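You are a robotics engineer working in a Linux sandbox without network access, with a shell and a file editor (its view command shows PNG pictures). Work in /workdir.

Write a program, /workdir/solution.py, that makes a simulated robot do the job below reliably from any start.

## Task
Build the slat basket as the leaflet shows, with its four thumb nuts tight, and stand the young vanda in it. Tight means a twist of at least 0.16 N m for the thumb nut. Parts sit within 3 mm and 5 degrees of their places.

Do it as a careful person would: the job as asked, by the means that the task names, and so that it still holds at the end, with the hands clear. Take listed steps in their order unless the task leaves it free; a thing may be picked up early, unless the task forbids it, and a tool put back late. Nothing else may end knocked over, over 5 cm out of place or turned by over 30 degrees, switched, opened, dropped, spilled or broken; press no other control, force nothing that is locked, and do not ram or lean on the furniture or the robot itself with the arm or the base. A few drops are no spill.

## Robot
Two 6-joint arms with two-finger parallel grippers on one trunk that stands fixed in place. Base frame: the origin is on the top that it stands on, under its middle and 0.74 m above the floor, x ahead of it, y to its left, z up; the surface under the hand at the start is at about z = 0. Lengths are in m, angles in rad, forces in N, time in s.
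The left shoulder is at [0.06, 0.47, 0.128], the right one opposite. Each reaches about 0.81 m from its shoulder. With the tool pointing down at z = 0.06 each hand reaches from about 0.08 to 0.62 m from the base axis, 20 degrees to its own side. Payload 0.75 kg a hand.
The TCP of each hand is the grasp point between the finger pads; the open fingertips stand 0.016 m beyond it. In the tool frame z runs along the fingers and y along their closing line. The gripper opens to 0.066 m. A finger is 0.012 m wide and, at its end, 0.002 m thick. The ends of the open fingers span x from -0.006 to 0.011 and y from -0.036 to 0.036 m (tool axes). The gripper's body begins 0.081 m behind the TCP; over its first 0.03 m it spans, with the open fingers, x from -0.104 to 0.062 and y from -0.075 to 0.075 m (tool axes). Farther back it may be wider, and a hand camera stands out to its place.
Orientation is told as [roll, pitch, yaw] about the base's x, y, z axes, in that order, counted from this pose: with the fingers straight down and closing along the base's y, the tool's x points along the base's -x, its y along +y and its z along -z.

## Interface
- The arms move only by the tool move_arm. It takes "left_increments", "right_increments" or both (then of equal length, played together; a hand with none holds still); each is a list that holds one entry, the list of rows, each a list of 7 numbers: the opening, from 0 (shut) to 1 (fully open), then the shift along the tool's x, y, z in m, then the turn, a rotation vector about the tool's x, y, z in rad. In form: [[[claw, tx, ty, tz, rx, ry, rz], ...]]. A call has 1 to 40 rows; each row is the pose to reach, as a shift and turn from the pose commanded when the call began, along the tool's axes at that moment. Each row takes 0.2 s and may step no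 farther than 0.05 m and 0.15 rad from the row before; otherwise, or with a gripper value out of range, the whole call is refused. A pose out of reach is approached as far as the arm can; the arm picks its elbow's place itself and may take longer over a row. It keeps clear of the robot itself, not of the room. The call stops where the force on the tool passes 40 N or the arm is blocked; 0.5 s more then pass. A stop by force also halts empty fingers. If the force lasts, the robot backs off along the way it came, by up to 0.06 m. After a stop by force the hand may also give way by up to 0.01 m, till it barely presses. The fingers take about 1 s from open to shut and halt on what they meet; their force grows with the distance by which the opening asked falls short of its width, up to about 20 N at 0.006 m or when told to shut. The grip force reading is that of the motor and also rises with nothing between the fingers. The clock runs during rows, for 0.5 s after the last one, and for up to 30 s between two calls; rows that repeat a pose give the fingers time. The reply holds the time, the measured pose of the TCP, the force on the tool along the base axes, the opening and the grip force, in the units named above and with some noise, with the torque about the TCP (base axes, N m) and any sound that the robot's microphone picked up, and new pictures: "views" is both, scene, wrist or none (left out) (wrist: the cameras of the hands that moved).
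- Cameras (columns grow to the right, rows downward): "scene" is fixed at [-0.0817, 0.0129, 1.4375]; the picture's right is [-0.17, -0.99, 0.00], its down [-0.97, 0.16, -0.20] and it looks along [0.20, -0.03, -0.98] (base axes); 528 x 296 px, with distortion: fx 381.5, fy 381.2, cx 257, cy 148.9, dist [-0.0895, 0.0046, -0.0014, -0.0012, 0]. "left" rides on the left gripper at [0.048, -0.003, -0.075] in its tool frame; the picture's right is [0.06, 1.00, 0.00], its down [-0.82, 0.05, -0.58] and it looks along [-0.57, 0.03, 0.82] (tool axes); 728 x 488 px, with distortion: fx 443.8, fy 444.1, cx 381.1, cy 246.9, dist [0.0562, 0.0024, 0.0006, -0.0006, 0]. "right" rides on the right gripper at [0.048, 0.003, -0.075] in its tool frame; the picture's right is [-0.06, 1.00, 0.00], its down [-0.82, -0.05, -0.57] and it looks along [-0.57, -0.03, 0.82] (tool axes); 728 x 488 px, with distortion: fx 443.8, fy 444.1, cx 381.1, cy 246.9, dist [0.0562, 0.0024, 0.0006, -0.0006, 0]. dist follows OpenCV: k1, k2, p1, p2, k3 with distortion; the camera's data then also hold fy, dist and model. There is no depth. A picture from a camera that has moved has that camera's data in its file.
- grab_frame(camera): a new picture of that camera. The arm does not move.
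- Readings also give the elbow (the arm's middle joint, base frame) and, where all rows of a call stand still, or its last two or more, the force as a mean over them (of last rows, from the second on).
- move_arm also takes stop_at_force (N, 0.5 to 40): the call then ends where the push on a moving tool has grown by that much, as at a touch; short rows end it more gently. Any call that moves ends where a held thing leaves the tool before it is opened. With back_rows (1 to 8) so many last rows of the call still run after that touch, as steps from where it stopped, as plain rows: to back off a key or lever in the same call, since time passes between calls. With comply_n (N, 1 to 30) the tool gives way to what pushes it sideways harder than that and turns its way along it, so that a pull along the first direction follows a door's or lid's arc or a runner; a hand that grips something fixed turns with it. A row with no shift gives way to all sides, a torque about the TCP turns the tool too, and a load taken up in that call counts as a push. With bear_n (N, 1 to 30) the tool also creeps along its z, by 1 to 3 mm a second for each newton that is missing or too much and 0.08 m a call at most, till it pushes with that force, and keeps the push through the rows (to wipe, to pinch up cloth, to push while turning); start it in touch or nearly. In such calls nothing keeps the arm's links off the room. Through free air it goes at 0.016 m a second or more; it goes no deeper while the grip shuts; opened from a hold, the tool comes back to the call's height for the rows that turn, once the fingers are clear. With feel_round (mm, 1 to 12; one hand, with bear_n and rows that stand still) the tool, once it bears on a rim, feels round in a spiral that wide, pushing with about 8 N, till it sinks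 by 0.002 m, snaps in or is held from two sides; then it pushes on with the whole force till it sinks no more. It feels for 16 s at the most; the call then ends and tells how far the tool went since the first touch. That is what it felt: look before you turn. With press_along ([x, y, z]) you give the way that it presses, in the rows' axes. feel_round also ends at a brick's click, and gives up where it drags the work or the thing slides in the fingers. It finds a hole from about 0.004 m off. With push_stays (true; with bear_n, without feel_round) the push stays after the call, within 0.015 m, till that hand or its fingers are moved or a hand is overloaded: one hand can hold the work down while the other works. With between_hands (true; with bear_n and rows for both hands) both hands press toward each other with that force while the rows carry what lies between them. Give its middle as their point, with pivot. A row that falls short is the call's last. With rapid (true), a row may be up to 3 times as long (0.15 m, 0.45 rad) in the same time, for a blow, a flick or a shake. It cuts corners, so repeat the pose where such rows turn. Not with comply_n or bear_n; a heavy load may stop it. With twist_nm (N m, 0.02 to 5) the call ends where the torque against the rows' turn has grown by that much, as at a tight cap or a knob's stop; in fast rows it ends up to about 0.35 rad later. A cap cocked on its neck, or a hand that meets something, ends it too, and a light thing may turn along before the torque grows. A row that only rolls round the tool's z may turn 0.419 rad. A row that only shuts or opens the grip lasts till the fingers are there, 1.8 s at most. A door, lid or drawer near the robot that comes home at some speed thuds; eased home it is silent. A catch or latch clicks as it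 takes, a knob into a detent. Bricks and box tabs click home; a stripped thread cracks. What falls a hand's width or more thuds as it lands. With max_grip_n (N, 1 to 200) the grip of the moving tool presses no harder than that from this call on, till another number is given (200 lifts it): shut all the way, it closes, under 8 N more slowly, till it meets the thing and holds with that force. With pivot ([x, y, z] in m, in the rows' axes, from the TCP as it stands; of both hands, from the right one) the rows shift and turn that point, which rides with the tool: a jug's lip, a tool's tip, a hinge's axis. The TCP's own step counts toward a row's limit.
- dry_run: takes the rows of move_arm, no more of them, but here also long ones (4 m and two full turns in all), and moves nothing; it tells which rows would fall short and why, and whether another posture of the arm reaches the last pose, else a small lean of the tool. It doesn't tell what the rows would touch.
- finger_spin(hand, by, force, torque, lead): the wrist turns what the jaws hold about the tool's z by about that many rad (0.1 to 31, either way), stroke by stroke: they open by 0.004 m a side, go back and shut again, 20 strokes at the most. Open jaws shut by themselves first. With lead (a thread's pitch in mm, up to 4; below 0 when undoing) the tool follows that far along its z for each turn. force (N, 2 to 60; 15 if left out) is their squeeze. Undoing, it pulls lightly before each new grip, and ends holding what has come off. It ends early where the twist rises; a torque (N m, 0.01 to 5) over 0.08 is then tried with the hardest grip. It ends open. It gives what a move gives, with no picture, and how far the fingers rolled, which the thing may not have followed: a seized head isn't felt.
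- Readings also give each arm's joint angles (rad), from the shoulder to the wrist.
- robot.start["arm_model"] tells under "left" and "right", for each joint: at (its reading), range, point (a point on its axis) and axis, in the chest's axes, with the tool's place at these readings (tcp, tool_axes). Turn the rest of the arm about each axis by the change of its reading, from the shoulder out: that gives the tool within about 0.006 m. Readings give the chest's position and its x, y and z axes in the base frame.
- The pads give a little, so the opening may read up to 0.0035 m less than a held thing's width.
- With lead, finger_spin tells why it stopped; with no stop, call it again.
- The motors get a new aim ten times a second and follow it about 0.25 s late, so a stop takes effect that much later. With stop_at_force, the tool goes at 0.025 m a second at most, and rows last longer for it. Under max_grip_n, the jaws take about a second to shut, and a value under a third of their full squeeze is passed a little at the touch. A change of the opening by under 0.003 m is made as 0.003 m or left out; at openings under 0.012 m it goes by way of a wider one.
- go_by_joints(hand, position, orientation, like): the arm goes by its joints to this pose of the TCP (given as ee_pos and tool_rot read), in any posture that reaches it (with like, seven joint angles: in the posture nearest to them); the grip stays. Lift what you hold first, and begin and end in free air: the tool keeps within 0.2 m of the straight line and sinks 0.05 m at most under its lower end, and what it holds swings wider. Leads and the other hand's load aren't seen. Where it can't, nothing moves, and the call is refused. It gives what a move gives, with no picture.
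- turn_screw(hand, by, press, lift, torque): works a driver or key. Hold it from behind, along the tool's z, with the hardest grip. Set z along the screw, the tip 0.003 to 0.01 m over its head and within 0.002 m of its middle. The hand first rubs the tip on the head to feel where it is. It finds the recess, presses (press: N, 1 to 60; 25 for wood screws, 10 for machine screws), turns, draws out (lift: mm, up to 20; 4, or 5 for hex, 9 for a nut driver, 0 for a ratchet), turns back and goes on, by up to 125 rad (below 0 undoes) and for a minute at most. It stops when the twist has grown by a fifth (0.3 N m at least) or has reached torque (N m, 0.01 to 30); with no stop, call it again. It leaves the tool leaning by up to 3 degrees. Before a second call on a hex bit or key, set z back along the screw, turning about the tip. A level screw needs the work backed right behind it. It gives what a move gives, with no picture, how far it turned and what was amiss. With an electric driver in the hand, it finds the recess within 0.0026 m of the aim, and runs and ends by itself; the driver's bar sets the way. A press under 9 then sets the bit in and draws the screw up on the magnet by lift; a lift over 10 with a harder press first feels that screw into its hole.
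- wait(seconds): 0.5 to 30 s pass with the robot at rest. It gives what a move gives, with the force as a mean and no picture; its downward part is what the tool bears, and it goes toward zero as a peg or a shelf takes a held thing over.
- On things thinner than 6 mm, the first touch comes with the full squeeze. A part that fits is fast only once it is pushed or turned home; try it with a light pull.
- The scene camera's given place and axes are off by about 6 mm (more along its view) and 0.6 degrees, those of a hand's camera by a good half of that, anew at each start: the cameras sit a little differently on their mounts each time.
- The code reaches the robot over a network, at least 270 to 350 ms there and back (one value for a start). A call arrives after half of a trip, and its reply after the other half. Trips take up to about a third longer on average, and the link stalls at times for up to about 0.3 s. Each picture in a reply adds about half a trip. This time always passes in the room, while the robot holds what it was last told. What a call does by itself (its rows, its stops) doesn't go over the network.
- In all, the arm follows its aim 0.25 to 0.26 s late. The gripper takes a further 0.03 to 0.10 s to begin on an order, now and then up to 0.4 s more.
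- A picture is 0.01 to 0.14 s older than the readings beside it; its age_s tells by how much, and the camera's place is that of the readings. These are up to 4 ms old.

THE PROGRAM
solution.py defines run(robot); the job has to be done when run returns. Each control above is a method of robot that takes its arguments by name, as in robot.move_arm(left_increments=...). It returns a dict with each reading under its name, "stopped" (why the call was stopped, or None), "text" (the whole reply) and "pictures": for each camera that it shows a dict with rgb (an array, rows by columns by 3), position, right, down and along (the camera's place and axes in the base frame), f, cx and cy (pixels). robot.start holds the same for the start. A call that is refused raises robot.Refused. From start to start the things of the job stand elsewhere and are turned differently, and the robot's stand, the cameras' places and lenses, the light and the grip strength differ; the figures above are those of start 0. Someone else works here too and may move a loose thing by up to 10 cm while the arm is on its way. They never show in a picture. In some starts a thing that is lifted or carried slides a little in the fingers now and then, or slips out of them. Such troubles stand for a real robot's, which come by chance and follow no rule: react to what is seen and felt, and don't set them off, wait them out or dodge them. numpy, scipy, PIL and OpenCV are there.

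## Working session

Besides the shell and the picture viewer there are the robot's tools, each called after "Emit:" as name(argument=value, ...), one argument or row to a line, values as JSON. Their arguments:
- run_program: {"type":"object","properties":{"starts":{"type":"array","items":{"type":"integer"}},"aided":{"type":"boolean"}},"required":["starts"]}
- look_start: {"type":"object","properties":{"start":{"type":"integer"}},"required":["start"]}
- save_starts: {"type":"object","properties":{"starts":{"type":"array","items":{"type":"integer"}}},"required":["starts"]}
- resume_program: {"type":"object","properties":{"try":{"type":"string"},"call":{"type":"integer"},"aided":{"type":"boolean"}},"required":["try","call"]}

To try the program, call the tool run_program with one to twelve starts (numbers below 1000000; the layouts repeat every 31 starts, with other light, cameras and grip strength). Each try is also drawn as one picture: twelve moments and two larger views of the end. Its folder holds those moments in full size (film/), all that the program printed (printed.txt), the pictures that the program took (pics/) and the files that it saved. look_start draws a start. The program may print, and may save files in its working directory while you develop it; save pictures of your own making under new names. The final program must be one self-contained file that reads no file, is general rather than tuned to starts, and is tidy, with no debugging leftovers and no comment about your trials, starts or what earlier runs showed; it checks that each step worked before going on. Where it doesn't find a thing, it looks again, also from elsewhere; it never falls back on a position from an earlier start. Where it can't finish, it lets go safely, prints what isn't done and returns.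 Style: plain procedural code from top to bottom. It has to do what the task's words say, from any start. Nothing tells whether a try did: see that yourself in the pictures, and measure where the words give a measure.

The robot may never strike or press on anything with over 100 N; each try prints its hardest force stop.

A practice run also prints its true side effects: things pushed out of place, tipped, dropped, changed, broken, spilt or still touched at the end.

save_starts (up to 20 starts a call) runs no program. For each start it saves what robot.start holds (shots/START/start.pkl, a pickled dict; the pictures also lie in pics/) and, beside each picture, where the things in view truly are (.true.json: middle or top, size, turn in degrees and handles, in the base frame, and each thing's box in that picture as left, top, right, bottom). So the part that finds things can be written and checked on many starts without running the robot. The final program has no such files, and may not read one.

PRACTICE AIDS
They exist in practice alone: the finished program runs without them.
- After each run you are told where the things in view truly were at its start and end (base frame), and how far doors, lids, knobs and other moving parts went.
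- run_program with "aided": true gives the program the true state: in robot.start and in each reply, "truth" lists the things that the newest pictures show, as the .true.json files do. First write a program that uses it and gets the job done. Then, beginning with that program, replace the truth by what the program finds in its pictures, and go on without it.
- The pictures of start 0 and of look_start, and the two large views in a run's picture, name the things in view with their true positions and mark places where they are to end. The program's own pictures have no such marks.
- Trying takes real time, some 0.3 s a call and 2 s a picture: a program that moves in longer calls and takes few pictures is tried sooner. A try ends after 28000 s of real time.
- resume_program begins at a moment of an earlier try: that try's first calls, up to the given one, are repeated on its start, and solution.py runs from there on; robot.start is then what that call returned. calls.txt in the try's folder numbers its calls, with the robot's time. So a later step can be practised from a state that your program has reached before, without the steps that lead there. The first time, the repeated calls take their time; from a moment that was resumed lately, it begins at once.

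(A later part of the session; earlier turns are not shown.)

View /workdir/start0/pics/000_scene.png

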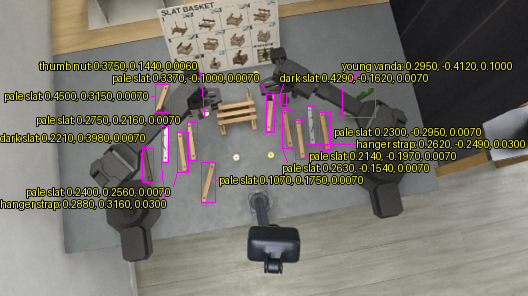

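```bash
cd /workdir; for d in runs/01[2-9]* runs/020*; do [ -f $d/dbg.txt ] && echo $d lifts $(grep -c gripped $d/dbg.txt) $(grep LOST $d/dbg.txt | cut -c1-70); done; cat dev/m_find.py | sed -n 1,228p
```

```text
runs/012_start7 lifts 1
runs/013_start7 lifts 2
runs/014_start7 lifts 0
runs/015_start7 lifts 0
runs/016_start7 lifts 0
runs/017_start7 lifts 0
runs/018_start7 lifts 2
runs/019_start7 lifts 8 334 839s LOST 1.10
runs/020_start0 lifts 19 217 565s LOST pale 0.00 [ 83.5 180.4 67.2]
runs/020_start13 lifts 16 238 611s LOST strap 0.00 [240.9 447.9 63.4]
runs/020_start2 lifts 19
runs/020_start3 lifts 20
runs/020_start7 lifts 12
runs/020_start8 lifts 14
from m_move import *

# ---------------------------------------------------------------- finding loose things by their holes

TABLE_CORNER, TABLE_CELLS = np.array([-.12, -.68]), (840, 1360)    # a top view with 1 mm cells


def top_pixels(view, camera, z):
    rows, columns = TABLE_CELLS
    x, y = np.meshgrid(np.arange(3.5, rows, 8), np.arange(3.5, columns, 8), indexing='ij')
    points = np.dstack([x / 1000 + TABLE_CORNER[0], y / 1000 + TABLE_CORNER[1], np.full(x.shape, z)])
    seen = carry(inverse(camera), points)
    pixels = np.where((seen[..., 2:] > .3 * norm(seen)[..., None]) & (norm(seen)[..., None] < 2 * camera[2, 3]), project(view, seen), -1e4)
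    return cv2.resize(pixels.astype(np.float32), (columns, rows))


def table_grey(job, views):
    x, y = np.mgrid[.05:.46:.008, -.45:.45:.008]
    colours = []
    for view in views:
        pixels = project(view, carry(inverse(camera_of(job, view)), np.dstack([x, y, 0 * x])))
        colours.append(sample(view.rgb, pixels)[in_sight(view, pixels)])
    return np.median(np.vstack(colours), 0)


def holes_in(view, camera):
    """Pixels of spots that are darker than all round them and about as large as the parts' holes."""
    pixels = top_pixels(view, camera, .01)
    free = cv2.erode(cv2.remap((~view.masked).astype(np.uint8), pixels, None, cv2.INTER_NEAREST), np.ones((11, 11), np.uint8))
    x, y, w, h = cv2.boundingRect(free)
    if min(w, h) < 20:
        return np.zeros((0, 2))
    pixels, free = pixels[y:y + h, x:x + w], free[y:y + h, x:x + w]
    light = cv2.GaussianBlur(np.log(sample(view.rgb[..., 0].astype(np.float32), pixels) + 12), (0, 0), 1)
    around = [np.roll(light, (round(5 * np.cos(a)), round(5 * np.sin(a))), (0, 1)) for a in np.arange(12) * np.pi / 6]
    depth = cv2.GaussianBlur((np.min(around, 0) + np.mean(around, 0)) / 2 - light, (0, 0), 1)
    rows, columns = np.nonzero((depth == cv2.dilate(depth, np.ones((9, 9), np.uint8))) & (depth > .09) & (np.min(around, 0) - light > .07) & (free > 0))
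    found = []
    for k in np.argsort(-depth[rows, columns])[:40]:
        window = np.s_[max(rows[k] - 3, 0):rows[k] + 4, max(columns[k] - 3, 0):columns[k] + 4]
        weight = np.maximum(depth[window] - .3 * depth[rows[k], columns[k]], 0)
        found.append((pixels[window] * weight[..., None]).sum((0, 1)) / weight.sum())
    return np.reshape(found, (-1, 2))


def colour_kind(job, view, T, points):
    """What the colour at these points of a body is like: pale wood or brass, dark wood, or no colour at all."""
    pixels = project(view, carry(T, points))
    pixels = pixels[in_sight(view, pixels, 1)]
    if len(pixels) < 4:
        return None
    red, green, blue = np.median(sample(view.rgb, pixels), 0) / job.grey[view.side] + .02
    if red - blue < .17 * red:
        return 'plain'
    return 'pale' if green - blue > .4 * (red - blue) else 'dark'


BAR_MIDDLE = np.c_[np.r_[-.07, -.068, np.linspace(-.052, -.032, 8), np.linspace(.032, .052, 8), .068, .07], np.zeros(20)]
NUT_FACE = .007 * np.c_[np.cos(np.arange(12) * np.pi / 6), np.sin(np.arange(12) * np.pi / 6)]
FACES = {'pale': (BAR_MIDDLE, SLAT_TALL, ('pale',)), 'dark': (BAR_MIDDLE, SLAT_TALL, ('dark',)),
         'strap': (BAR_MIDDLE, STRAP_TALL, ('plain',)), 'nut': (NUT_FACE, NUT_TALL, ('plain', 'pale'))}


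def looks_like(job, view, T, kind):
    points, z, colours = FACES[kind]
    return colour_kind(job, view, T, np.c_[points, np.full(len(points), z)]) in colours


def bar_from_hole(view, camera, hole, z):
    """The pose of the bar with this hole at one end whose long edges show best."""
    spot = on_plane(camera, pixel_rays(view, hole), z)
    poses = flat_pose(spot[0], spot[1], np.radians(np.arange(0, 360, 1.))) @ shift(x=PITCH)
    along = np.linspace(-.072, .072, 30)
    lines = [np.c_[along, np.full(30, sign * y), np.full(30, z)] for sign in (-1, 1) for y in (.006, .01)]
    lines += [np.c_[np.full(30, x), along / 14, np.full(30, z)] for x in (-.073, -.078)]
    pixels = project(view, carry(inverse(camera) @ poses, np.vstack(lines)))
    colour, seen = sample(view.lab, pixels).reshape(360, 3, 2, 30, 3), in_sight(view, pixels).reshape(360, 3, 2, 30).all(2)
    contrast = np.sqrt(norm(colour[:, :, 0] - colour[:, :, 1])) * seen
    inner = np.sqrt(norm(colour[:, 0, 0] - colour[:, 1, 0])) * seen[:, 0] * seen[:, 1]
    score = ((contrast.sum(2) / (seen.sum(2) + 3)) @ [1, 1, .5] - inner.sum(1) / (seen[:, 0].sum(1) + 3)) * (seen[:, :2].sum((1, 2)) > 14)
    return poses[np.argmax(score)]


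def body_spread(*sizes):
    return np.diag(sizes) ** 2.


def convincing(job, view, fit, kind):
    share, support = {'nut': (.6, .85), 'strap': (.3, .6)}.get(kind, (.22, .68))
    return bool(fit) and fit.support > support and fit.count > share * len(SHAPES[kind][0]) and looks_like(job, view, fit.T, kind)


def candidates(job, view, holes):
    """Slats, straps and nuts that fit the picture round these holes, best first."""
    camera, found = camera_of(job, view), []
    for hole in holes:
        spot = on_plane(camera, pixel_rays(view, hole), NUT_TALL)
        colour = colour_kind(job, view, inverse(camera), spot + np.c_[.8 * NUT_FACE, np.zeros(12)])
        for kind in [kind for kind, face in FACES.items() if colour in face[2]]:
            T = flat_pose(spot[0], spot[1], 0) if kind == 'nut' else bar_from_hole(view, camera, hole, FACES[kind][1])
            fit = fit_edges(view, SHAPES[kind], inverse(camera) @ T, body_spread(.002, .002, .002, .01, .01, .03), reach=5)
            if convincing(job, view, fit, kind) and abs((camera @ fit.T)[2, 3]) < .008:
                found.append((kind, fit))
    kept = []
    for kind, fit in sorted(found, key=lambda item: -item[1].support * item[1].count):
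        if not any(overlap(camera @ fit.T, kind, camera @ other.T, sort) for sort, other in kept):
            kept.append((kind, fit))
    return kept


def spine(T, kind):
    return carry(T, np.c_[np.linspace(-.065, .065, 14) * (kind != 'nut'), np.zeros((14, 2))])[:, :2]


def overlap(A, kind, B, sort):
    return norm(spine(A, kind)[:, None] - spine(B, sort)).min() < .013


def base_guesses(job, view):
    """The likeliest poses of the bare base, by matching its outline in a top view of the picture."""
    pixels = top_pixels(view, camera_of(job, view), .02)[1::3, 1::3]
    red, green, blue = np.moveaxis(sample(view.rgb, pixels) / job.grey[view.side], -1, 0)
    wooden = np.clip((red - blue) / (red + .02) / .15 - 1.3, -1, 1)
    wooden = (np.where(green - blue > .35 * (red - blue), wooden, -1) * in_sight(view, pixels)).astype(np.float32)
    grid = np.dstack([*np.mgrid[-38:39, -38:39] * .003, np.zeros((77, 77))])
    yaws, scores = np.radians(np.arange(-90, 90, 4)), []
    for yaw in yaws:
        x, y = np.abs(np.moveaxis(carry(turn(2, -yaw), grid), -1, 0))[:2]
        wood = ((x < .075) & (np.abs(y - PITCH) < .009)) | ((x < .037) & (y < .075))
        pattern = np.where(wood, 1 + 2. * (x > .04), -.8 * ((x < .088) & (y < .088)))
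        scores.append(cv2.filter2D(wooden, -1, pattern.astype(np.float32)))
    scores, guesses = np.array(scores), []
    for _ in range(4):
        k, row, column = np.unravel_index(np.argmax(scores), scores.shape)
        guesses.append(flat_pose(*(TABLE_CORNER + np.array([row, column]) * .003 + .001), yaws[k]))
        scores[np.abs(wrap(yaws - yaws[k], np.pi)) < .3, max(row - 8, 0):row + 9, max(column - 8, 0):column + 9] = -1e9
    return guesses


def search_fit(view, shape, start, spread, tries, enough=.85, screens=(), favour=0.):
    """The best of several fits begun at poses scattered round start; the one begun at start itself is favoured."""
    best, score, scatter = None, 0., np.random.default_rng(0).multivariate_normal(np.zeros(6), spread, tries)
    for k in range(tries):
        fit = fit_edges(view, shape, start @ twist_pose(scatter[k] * (k > 0)), spread, screens, 16)
        fit = fit and fit_edges(view, shape, fit.T, spread, screens, 6)
        if fit and fit.support > score:
            best, score = fit, fit.support + favour * (k == 0)
        if best and best.support > enough:
            break
    return best


def find_base(job, view):
    for T in base_guesses(job, view)[:2]:
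        fit = search_fit(view, BASE, inverse(camera_of(job, view)) @ T, body_spread(.004, .004, .012, .04, .04, .04), 25)
        if fit and fit.count > 300 and fit.support > .75:
            return fit
    return None


def facing_like(job, view, thing, fit):
    """The fit, turned about the vertical as far as the thing's symmetry allows, to match the thing's known yaw."""
    angle = yaw_of(pose_of(job, thing)) - yaw_of(camera_of(job, view) @ fit.T)
    spin = turn(2, angle if thing.kind == 'nut' else angle - wrap(angle, np.pi))
    A = adjoint(inverse(spin))
    return Record(**{**vars(fit), 'T': fit.T @ spin, 'offset': A @ fit.offset, 'cover': A @ fit.cover @ A.T})


def inside_basket(job, T):
    return np.abs((inverse(pose_of(job, job.base)) @ T)[:2, 3]).max() < .072


def basket_shape(job):
    """The base with what has been put on it; these parts have some play and count less."""
    return joined([BASE] + [moved_shape(SHAPES[kind], seat, 2) for kind, seat in job.placed if kind != 'vanda'])


def note_things(job, view):
    """Enters the loose parts that the picture shows, and counts against those that it should show and doesn't."""
    (camera, motion), sightings, absent = camera_motion(job, view), [], []
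    eye, screens = camera[:3, 3], [(basket_shape(job)[1], inverse(camera) @ pose_of(job, job.base))]
    for thing in loose_parts(job):
        T, _, _, spread = expected(job, camera, motion, thing)
        line = np.c_[spine(pose_of(job, thing), thing.kind), np.full(14, .01)]
        shown = in_sight(view, project(view, carry(inverse(camera), line)), 12) & (norm(line - eye) < 1.8 * eye[2])
        shown[shown] = ~blocked_sight(job, eye, line[shown], [thing])
        if shown.mean() > .4:
            fit = fit_edges(view, SHAPES[thing.kind], T, 4 * spread + body_spread(.001, .001, .0005, .005, .005, .01), screens, reach=7)
            if convincing(job, view, fit, thing.kind) and (thing.kind == 'nut' or fit.matched[np.abs(fit.points[:, 0]) > .056].sum() > 14):
                sightings.append((thing, fit))
            elif shown.all():
                absent.append(thing)
    holes = holes_in(view, camera)
    spots = on_plane(camera, pixel_rays(view, holes), .012)
    known = np.vstack([np.full((1, 2), 9.)] + [spine(camera @ fit.T, thing.kind) for thing, fit in sightings])
    fresh = (norm(spots[:, None, :2] - known).min(1) > .014) & ~blocked_sight(job, eye, spots, loose_parts(job))
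    for kind, fit in candidates(job, view, holes[fresh]):
        T = camera @ fit.T
        if not inside_basket(job, T) and not any(overlap(T, kind, camera @ other.T, thing.kind) for thing, other in sightings):
            same = [thing for thing in job.things if thing.kind == kind and norm((pose_of(job, thing) - T)[:2, 3]) < .016]
            thing = same[0] if same else add_thing(job, kind, T)
            sightings.append((thing, facing_like(job, view, thing, fit)))
    learn(job, view, sightings)
    found = [thing for thing, _ in sightings]
    for thing in loose_parts(job):
        if not among(thing, found):
            thing.missed += among(thing, absent)
            covered = any(overlap(pose_of(job, thing), thing.kind, pose_of(job, other), other.kind) for other in found if other.kind != 'nut')
            if thing.missed > (thing.seen > 1) or covered:
                log('forget', thing.kind, thing.name, thing.seen, covered, pose_of(job, thing)[:2, 3] * 1000)  #D
                drop_thing(job, thing)
    return found


def loose_parts(job):
    return [thing for thing in job.things if thing.kind in FACES and not thing.stray]


def find_leaflet(job, view):
    """The middle of the leaflet's lower edge, counted from the base: there the table gives way to a bright sheet."""
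    x, y = np.mgrid[.1:.36:.003, -.39:.39:.003]
    light = np.log(sample(view.lab[..., 0], project(view, carry(inverse(view.camera) @ job.room, np.dstack([x, y, 0 * x])))) + 5)
    rise = np.clip(np.roll(light, -2, 0) - np.roll(light, 2, 0), 0, .15)[2:-25].astype(np.float32)
    aside = np.abs(np.arange(-85, 86)[None] * .003)
    score = cv2.filter2D(rise, -1, np.where(aside < LEAFLET_HALF_WIDTH, 1, -1).astype(np.float32))
    row, column = np.unravel_index(np.argmax(score * (np.abs(y[0]) < .13)), score.shape)
    return np.array([x[row + 2, 0], y[0, column]])
```

```bash
cd /workdir; cat dev/m_est.py; sed -n 1,14p dev/m_shape.py; cat dev/m_edge.py
```

```text
from m_shape import *

# ---------------------------------------------------------------- what is known: the arms' errors and the things' places
# One Gaussian holds, for each arm, six joint offsets, four flex gains and the camera's mount, then x, y and yaw of each thing.

ARM_SPREAD = np.array([.02, .02, .02, .03, .04, .04] + [.02, .02, .05, .05] + [.002, .002, .004, .005, .005, .005])
ARM_SLOT = {'left': slice(0, 16), 'right': slice(16, 32)}
SLOTS = 48
PICTURE_SPREAD = np.diag(np.array([.0003] * 3 + [.0012] * 3) ** 2)
FIT_SPREAD = np.diag(np.array([.00015] * 3 + [.01, .003, .001]) ** 2)


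def new_belief():
    return np.zeros(32 + 3 * SLOTS), np.diag(np.r_[ARM_SPREAD, ARM_SPREAD, np.ones(3 * SLOTS)] ** 2)


def gravity_loads(side, q):
    """Rough gravity torques on the second to the fifth joint."""
    shoulder, elbow, wrist, tcp = arm_frames(side, q)
    masses = [elbow[..., :3, 3], wrist[..., :3, 3], (wrist[..., :3, 3] + tcp[..., :3, 3]) / 2]
    joints = [(shoulder, 1, masses), (elbow, 1, masses[1:]), (elbow @ shift(z=FOREARM), 2, masses[2:]), (wrist, 1, masses[2:])]
    return np.stack([sum((np.cross(m - T[..., :3, 3], [0, 0, -1]) * T[..., :3, axis]).sum(-1) for m in loads) / len(loads) for T, axis, loads in joints], -1)


def joint_errors(side, q, errors):
    flex = gravity_loads(side, q) * errors[..., 6:10]
    return errors[..., :6] + np.concatenate([0 * flex[..., :1], flex, 0 * flex[..., :1]], -1)


def true_pose(job, side, q):
    return forward(side, q + joint_errors(side, q, job.mean[ARM_SLOT[side]]))


def joints_for(job, side, T):
    """The joint readings at which the TCP truly has the pose T."""
    q = solve_joints(side, T)
    return q - joint_errors(side, q, job.mean[ARM_SLOT[side]])


def camera_mount(side, errors):
    return MOUNT[side] @ twist_pose(errors[10:])


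def camera_pose(view, errors):
    return forward(view.side, view.q + joint_errors(view.side, view.q, errors)) @ camera_mount(view.side, errors)


def camera_of(job, view):
    return view.camera if view.side == 'scene' else camera_pose(view, job.mean[ARM_SLOT[view.side]])


def adjoint(T):
    A = np.zeros((6, 6))
    A[:3, :3] = A[3:, 3:] = T[:3, :3]
    A[:3, 3:] = np.cross(T[:3, 3], T[:3, :3].T).T
    return A


def camera_motion(job, view):
    """The camera's pose and its twist, in its own frame, for a change of each entry of the belief."""
    errors = job.mean[ARM_SLOT[view.side]]
    camera = camera_pose(view, errors)
    J = np.zeros((6, len(job.mean)))
    J[:, ARM_SLOT[view.side]] = np.array([pose_twist(inverse(camera) @ camera_pose(view, errors + d)) for d in np.eye(16) * 1e-6]).T * 1e6
    return camera, J


def pose_of(job, thing):
    return flat_pose(*job.mean[thing.slot]) @ thing.lie


def put_thing(job, thing, T, spread=.02):
    """Forgets where the thing was and takes it to be near T; only a stray keeps the height and the tilt of T."""
    job.mean[thing.slot] = T[0, 3], T[1, 3], yaw_of(T)
    job.cover[thing.slot, :] = job.cover[:, thing.slot] = 0
    job.cover[thing.slot, thing.slot] = np.diag([spread, spread, 10 * spread]) ** 2
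    thing.lie = inverse(flat_pose(*job.mean[thing.slot])) @ T if thing.stray else np.eye(4)


def add_thing(job, kind, T, stray=False):
    taken = [thing.slot.start for thing in job.things]
    first = next(k for k in range(32, len(job.mean), 3) if k not in taken)
    job.things.append(Record(kind=kind, slot=slice(first, first + 3), stray=stray, seen=0, missed=0, tries=0))
    job.things[-1].name, job.names = job.names, job.names + 1  #D
    put_thing(job, job.things[-1], T)
    return job.things[-1]


def among(thing, things):
    return any(thing is other for other in things)


def drop_thing(job, thing):
    job.last_place[thing.kind] = pose_of(job, thing)[:2, 3]
    job.things = [other for other in job.things if other is not thing]


def expected(job, camera, motion, thing):
    """The thing's pose in the camera's frame, how it depends on the belief and on the picture's own error, and its covariance."""
    B = pose_of(job, thing)
    T = inverse(camera) @ B
    A = adjoint(inverse(T))
    J = -A @ motion
    J[:2, thing.slot.start:thing.slot.start + 2] = B[:2, :2].T
    J[5, thing.slot.start + 2] = 1
    return T, J, A, J @ job.cover @ J.T + A @ PICTURE_SPREAD @ A.T + FIT_SPREAD


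def absorb(job, J, miss, noise):
    PJ = job.cover @ J.T
    gain = np.linalg.solve(J @ PJ + noise, PJ.T).T
    job.mean += gain @ miss
    job.cover -= gain @ PJ.T
    job.cover = (job.cover + job.cover.T) / 2


def surprise(fit, T, spread):
    miss = fit.offset - pose_twist(inverse(fit.T) @ T)
    return miss, miss @ np.linalg.solve(spread + fit.cover, miss)


def learn(job, view, sightings):
    """Updates the belief from the things fitted in one picture; a thing far from where it was expected has been moved."""
    camera, motion = camera_motion(job, view)
    rows = []
    for thing, fit in sightings:
        for _ in range(2):
            T, J, A, spread = expected(job, camera, motion, thing)
            miss, size = surprise(fit, T, spread)
            if size < 30:
                rows.append((J, miss, A, fit.cover + FIT_SPREAD))
                break
            put_thing(job, thing, camera @ fit.T)
        thing.seen, thing.missed = thing.seen + 1, 0
    if rows:
        J, miss, A, noise = zip(*rows)
        absorb(job, np.vstack(J), np.concatenate(miss), block_diag(*noise) + np.vstack(A) @ PICTURE_SPREAD @ np.vstack(A).T)


def learn_mount(job, view):
    """The fingers' outline tells how the camera sits on the hand."""
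    slot = np.arange(len(job.mean))[ARM_SLOT[view.side]][10:]
    mount = MOUNT[view.side] @ twist_pose(job.mean[slot])
    A = adjoint(mount)
    bare = Record(**{**vars(view), 'masked': np.zeros_like(view.masked)})
    fit = fit_edges(bare, finger_shape(view.width), inverse(mount), A @ np.diag(ARM_SPREAD[10:] ** 2) @ A.T, reach=36)
    if fit and fit.support > .8:
        J = np.zeros((6, len(job.mean)))
        J[:, slot] = -A
        absorb(job, J, surprise(fit, inverse(mount), np.eye(6))[0], 2 * fit.cover + np.diag([.0003] * 3 + [.006] * 3) ** 2)
        return True
    return False


def hand_view(job, reply, side):
    view = plain_view(reply['pictures'][side])
    view.side, view.q, view.width = side, solve_joints(side, read_pose(reply, side)), reply[side + '_grip_width']
    hide_fingers(job, view)
    return view


def hide_fingers(job, view):
    view.masked = finger_mask(view, camera_mount(view.side, job.mean[ARM_SLOT[view.side]]), view.width)


def scene_view(picture):
    view = plain_view(picture)
    view.side, view.camera = 'scene', given_camera(picture)
    return view
from m_edge import *

# ---------------------------------------------------------------- the kit

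PITCH = .06            # half the distance between two rods
SLAT_TALL, STRAP_TALL, NUT_TALL, ROD_TOP, FLOOR_TOP = .014, .0025, .012, .111, .028
HOOP = np.array([[-28, 0, 2.5], [-18.2, 0, 50], [-11.5, 0, 57.5], [11.5, 0, 57.5], [18.2, 0, 50], [28, 0, 2.5]]) / 1000
CORNERS = np.array([[-1, -1], [-1, 1], [1, -1], [1, 1]]) * PITCH

SLAT = (joined([box_shape((0, 0, .0073), (.075, .008, .0067))]
               + [ring_shape((x, 0, z), r, 16) for x in (-PITCH, PITCH) for z, r in ((.0127, .003), (SLAT_TALL, .0043))])[0],
        np.array([[0, 0, .0066, .075, .008, .0062]]))
STRAP = joined([box_shape((0, 0, .0015), (.075, .008, .001))] + [ring_shape((x, 0, .0024), .0032, 16) for x in (-PITCH, PITCH)]
               + [rod_shape(HOOP[k], HOOP[k + 1], .0018) for k in (0, 2, 4)] + [(np.zeros((0, 13)), np.array([[0, 0, .056, .017, .0018, .003]]))])
from m_kin import *

# ---------------------------------------------------------------- shapes for edge fitting
# A shape is rows of edge samples (point, tangent, the two face normals, a rod's signed radius)
# and the boxes (middle, half size) that hide what lies behind them.


def edge_rows(points, tangents, first=(0, 0, 0), second=(0, 0, 0), radius=0.):
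    return np.hstack([np.broadcast_to(np.asarray(a, float), (len(points), 3)) for a in (points, tangents, first, second)]
                     + [np.full((len(points), 1), radius)])


def line_rows(a, b, *rest, step=.0025, **more):
    a, b = np.array(a, float), np.array(b, float)
    count = max(2, int(norm(b - a) / step))
    return edge_rows(a + (np.arange(count)[:, None] + .5) / count * (b - a), (b - a) / norm(b - a), *rest, **more)


def box_shape(middle, half):
    rows, axes = [], np.eye(3)
    for a in range(3):
        b, c = (a + 1) % 3, (a + 2) % 3
        for i, j in ((1, 1), (1, -1), (-1, 1), (-1, -1)) * (half[a] > .002):
            corner, along = middle + i * half[b] * axes[b] + j * half[c] * axes[c], (half[a] - .001) * axes[a]
            rows.append(line_rows(corner - along, corner + along, i * axes[b], j * axes[c], step=.003 if half[a] > .02 else .002))
    return np.vstack(rows), np.array([[*middle, *half]])


def rod_shape(a, b, radius):
    return np.vstack([line_rows(a, b, radius=r) for r in (radius, -radius)]), np.zeros((0, 6))


def ring_shape(middle, radius, count, face=1, wall=0):
    angle = np.arange(count) * 2 * np.pi / count
    out = np.c_[np.cos(angle), np.sin(angle), 0 * angle]
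    return edge_rows(middle + radius * out, np.cross([0, 0, 1], out), (0, 0, face), wall * out), np.zeros((0, 6))


def joined(shapes):
    return tuple(np.vstack(part) for part in zip(*shapes))


def moved_shape(shape, T, step=1):
    """The shape moved by T, whose turn is a multiple of a right angle, with every step-th of its edge samples."""
    rows, boxes, R = shape[0][::step], shape[1], T[:3, :3]
    return (np.hstack([carry(T, rows[:, :3]), (rows[:, 3:12].reshape(-1, 3) @ R.T).reshape(-1, 9), rows[:, 12:]]),
            np.hstack([carry(T, boxes[:, :3]), np.abs(boxes[:, 3:] @ R.T)]))


# ---------------------------------------------------------------- pictures

def project(view, points):
    """Pixels of points given in the camera's frame."""
    xy = points[..., :2] / np.maximum(points[..., 2:], 1e-4)
    x, y = np.moveaxis(np.clip(xy, -3, 3), -1, 0)
    k1, k2, p1, p2, k3 = view.dist
    r = x * x + y * y
    gain = 1 + r * (k1 + r * (k2 + r * k3))
    return np.stack([x * gain + 2 * p1 * x * y + p2 * (r + 2 * x * x), y * gain + p1 * (r + 2 * y * y) + 2 * p2 * x * y], -1) * view.focal + view.centre


def pixel_rays(view, pixels):
    xy = (np.asarray(pixels, float) - view.centre) / view.focal
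    ray = np.concatenate([xy, np.ones(xy.shape[:-1] + (1,))], -1)
    for _ in range(5):
        ray[..., :2] += xy - (project(view, ray) - view.centre) / view.focal
    return ray


def on_plane(camera, rays, z):
    way = rays @ camera[:3, :3].T
    return camera[:3, 3] + way * ((z - camera[2, 3]) / np.minimum(way[..., 2:], -1e-3))


def sample(image, pixels):
    grid = np.ascontiguousarray(pixels, np.float32).reshape(-1, pixels.shape[-2], 2)
    out = cv2.remap(image, grid, None, cv2.INTER_LINEAR, borderMode=cv2.BORDER_REPLICATE)
    return out.reshape(pixels.shape[:-1] + image.shape[2:])


def in_sight(view, pixels, margin=4):
    height, width = view.masked.shape
    u, v = np.moveaxis(pixels, -1, 0)
    inside = (u > margin) & (u < width - 1 - margin) & (v > margin) & (v < height - 1 - margin)
    return inside & ~view.masked[np.clip(v, 0, height - 1).astype(int), np.clip(u, 0, width - 1).astype(int)]


def behind_boxes(boxes, eye, points):
    way = eye - points
    way = np.where(np.abs(way) < 1e-9, 1e-9, way)[:, None]
    middle, half = boxes[:, :3] - points[:, None], np.abs(boxes[:, 3:] - .0003) / np.abs(way)
    enter, leave = (middle / way - half).max(-1), (middle / way + half).min(-1)
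    return ((enter < leave) & (leave > 0) & (enter < 1)).any(1)


def visible_edges(view, shape, T, screens=()):
    """Points, pixels and picture normals of the edges in view; T and the screens' poses are in the camera's frame."""
    rows, boxes = shape
    eye = inverse(T)[:3, 3]
    sight = eye - rows[:, :3]
    aside = np.cross(rows[:, 3:6], sight)
    points = rows[:, :3] + rows[:, 12:] * aside / norm(aside)[:, None]
    facing = np.maximum((rows[:, 6:9] * sight).sum(1), (rows[:, 9:12] * sight).sum(1))
    seen = carry(T, points)
    pixels = project(view, seen)
    keep = ((facing > 0) | ~rows[:, 6:12].any(1)) & (seen[:, 2] > .02) & in_sight(view, pixels) & (norm(aside) > .2 * norm(sight))
    for other, pose in [(boxes, T), *screens]:
        back = inverse(pose)
        keep[keep] = ~behind_boxes(other, back[:3, 3], carry(back, seen[keep]))
    tangent = project(view, carry(T, points[keep] + 1e-4 * rows[keep, 3:6])) - pixels[keep]
    return points[keep], pixels[keep], tangent[:, ::-1] * [-1, 1] / (norm(tangent)[:, None] + 1e-12)


def edge_peaks(view, pixels, normals, reach):
    """Offsets along the normals and weights of the four strongest edges near each pixel."""
    line = pixels[:, None] + np.arange(-reach - 2, reach + 3)[:, None] * normals[:, None]
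    profile = sum(sample(view.lab, line + k * normals[:, None, ::-1] * [-1, 1]) for k in (-1.5, 0, 1.5)) / 3
    slope = norm(profile[:, 2:] - profile[:, :-2]) / 2
    a, b, c = slope[:, :-2], slope[:, 1:-1], slope[:, 2:]
    offset = np.arange(-reach, reach + 1) + np.clip(.5 * (a - c) / (a - 2 * b + c - 1e-9), -.5, .5)
    strength = np.where((b >= a) & (b > c) & in_sight(view, line[:, 2:-2], 2), b, 0)
    best = np.argsort(-strength, 1)[:, :4]
    return np.take_along_axis(offset, best, 1), np.clip((np.take_along_axis(strength, best, 1) - .9) / 5, 0, 1)


def edge_motion(view, T, points, normals):
    """Pixels that each edge moves along its normal for a twist of the body."""
    seen = carry(T, points)
    push = normals * view.focal / seen[:, 2:]
    push = np.c_[push, -(push * seen[:, :2]).sum(1) / seen[:, 2]] @ T[:3, :3]
    return np.c_[push, np.cross(points, push)]


def fit_edges(view, shape, start, spread, screens=(), reach=10):
    """Fits a shape's pose in the camera's frame to the picture's edges, from start with the covariance spread."""
    T, stiffness = start, np.linalg.inv(spread)
    for width in ([reach] if reach > 12 else []) + [min(reach, 8), 4, 3]:
        points, pixels, normals = visible_edges(view, shape, T, screens)
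        if len(points) < 12:
            return None
        offset, strength = edge_peaks(view, pixels, normals, width)
        target = (pixels * normals).sum(1)[:, None] + offset
        for blur in np.geomspace(max(.5 * width, 1.), max(.2 * width, .8), 5) if width > 3 else (.8, .7, .7):
            miss = target - (project(view, carry(T, points)) * normals).sum(1)[:, None]
            weight = strength * np.exp(-.5 * (miss / blur) ** 2)
            weight /= weight.sum(1, keepdims=True) + .12
            J = edge_motion(view, T, points, normals) / max(blur, 1.)
            information, pull = J.T @ (J * weight.sum(1)[:, None]), J.T @ (weight * miss).sum(1) / max(blur, 1.)
            step = np.linalg.solve(information + stiffness, pull - stiffness @ pose_twist(inverse(start) @ T))
            T = T @ twist_pose(step)
    cover = np.linalg.inv(information + np.diag([1e3] * 3 + [10] * 3))
    matched = ((np.abs(miss) < 1.1) & (strength > .08)).any(1)
    return Record(T=T, count=len(points), support=matched.mean(), matched=matched, points=points,
                  offset=cover @ (pull - information @ step), cover=cover, spread=np.linalg.inv(information + stiffness))


def plain_view(picture):
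    lab = cv2.cvtColor(picture['rgb'].astype(np.float32) / 255, cv2.COLOR_RGB2Lab)
    return Record(rgb=picture['rgb'], lab=cv2.GaussianBlur(lab * np.float32([1, 1.3, 1.3]), (0, 0), .7),
                  focal=np.array([picture['f'], picture.get('fy', picture['f'])]), centre=np.array([picture['cx'], picture['cy']]),
                  dist=picture.get('dist', [0] * 5), masked=np.zeros(lab.shape[:2], bool))


def given_camera(picture):
    T = shift(*picture['position'])
    T[:3, :3] = Rotation.from_matrix(np.array([picture['right'], picture['down'], picture['along']]).T).as_matrix()
    return T
```

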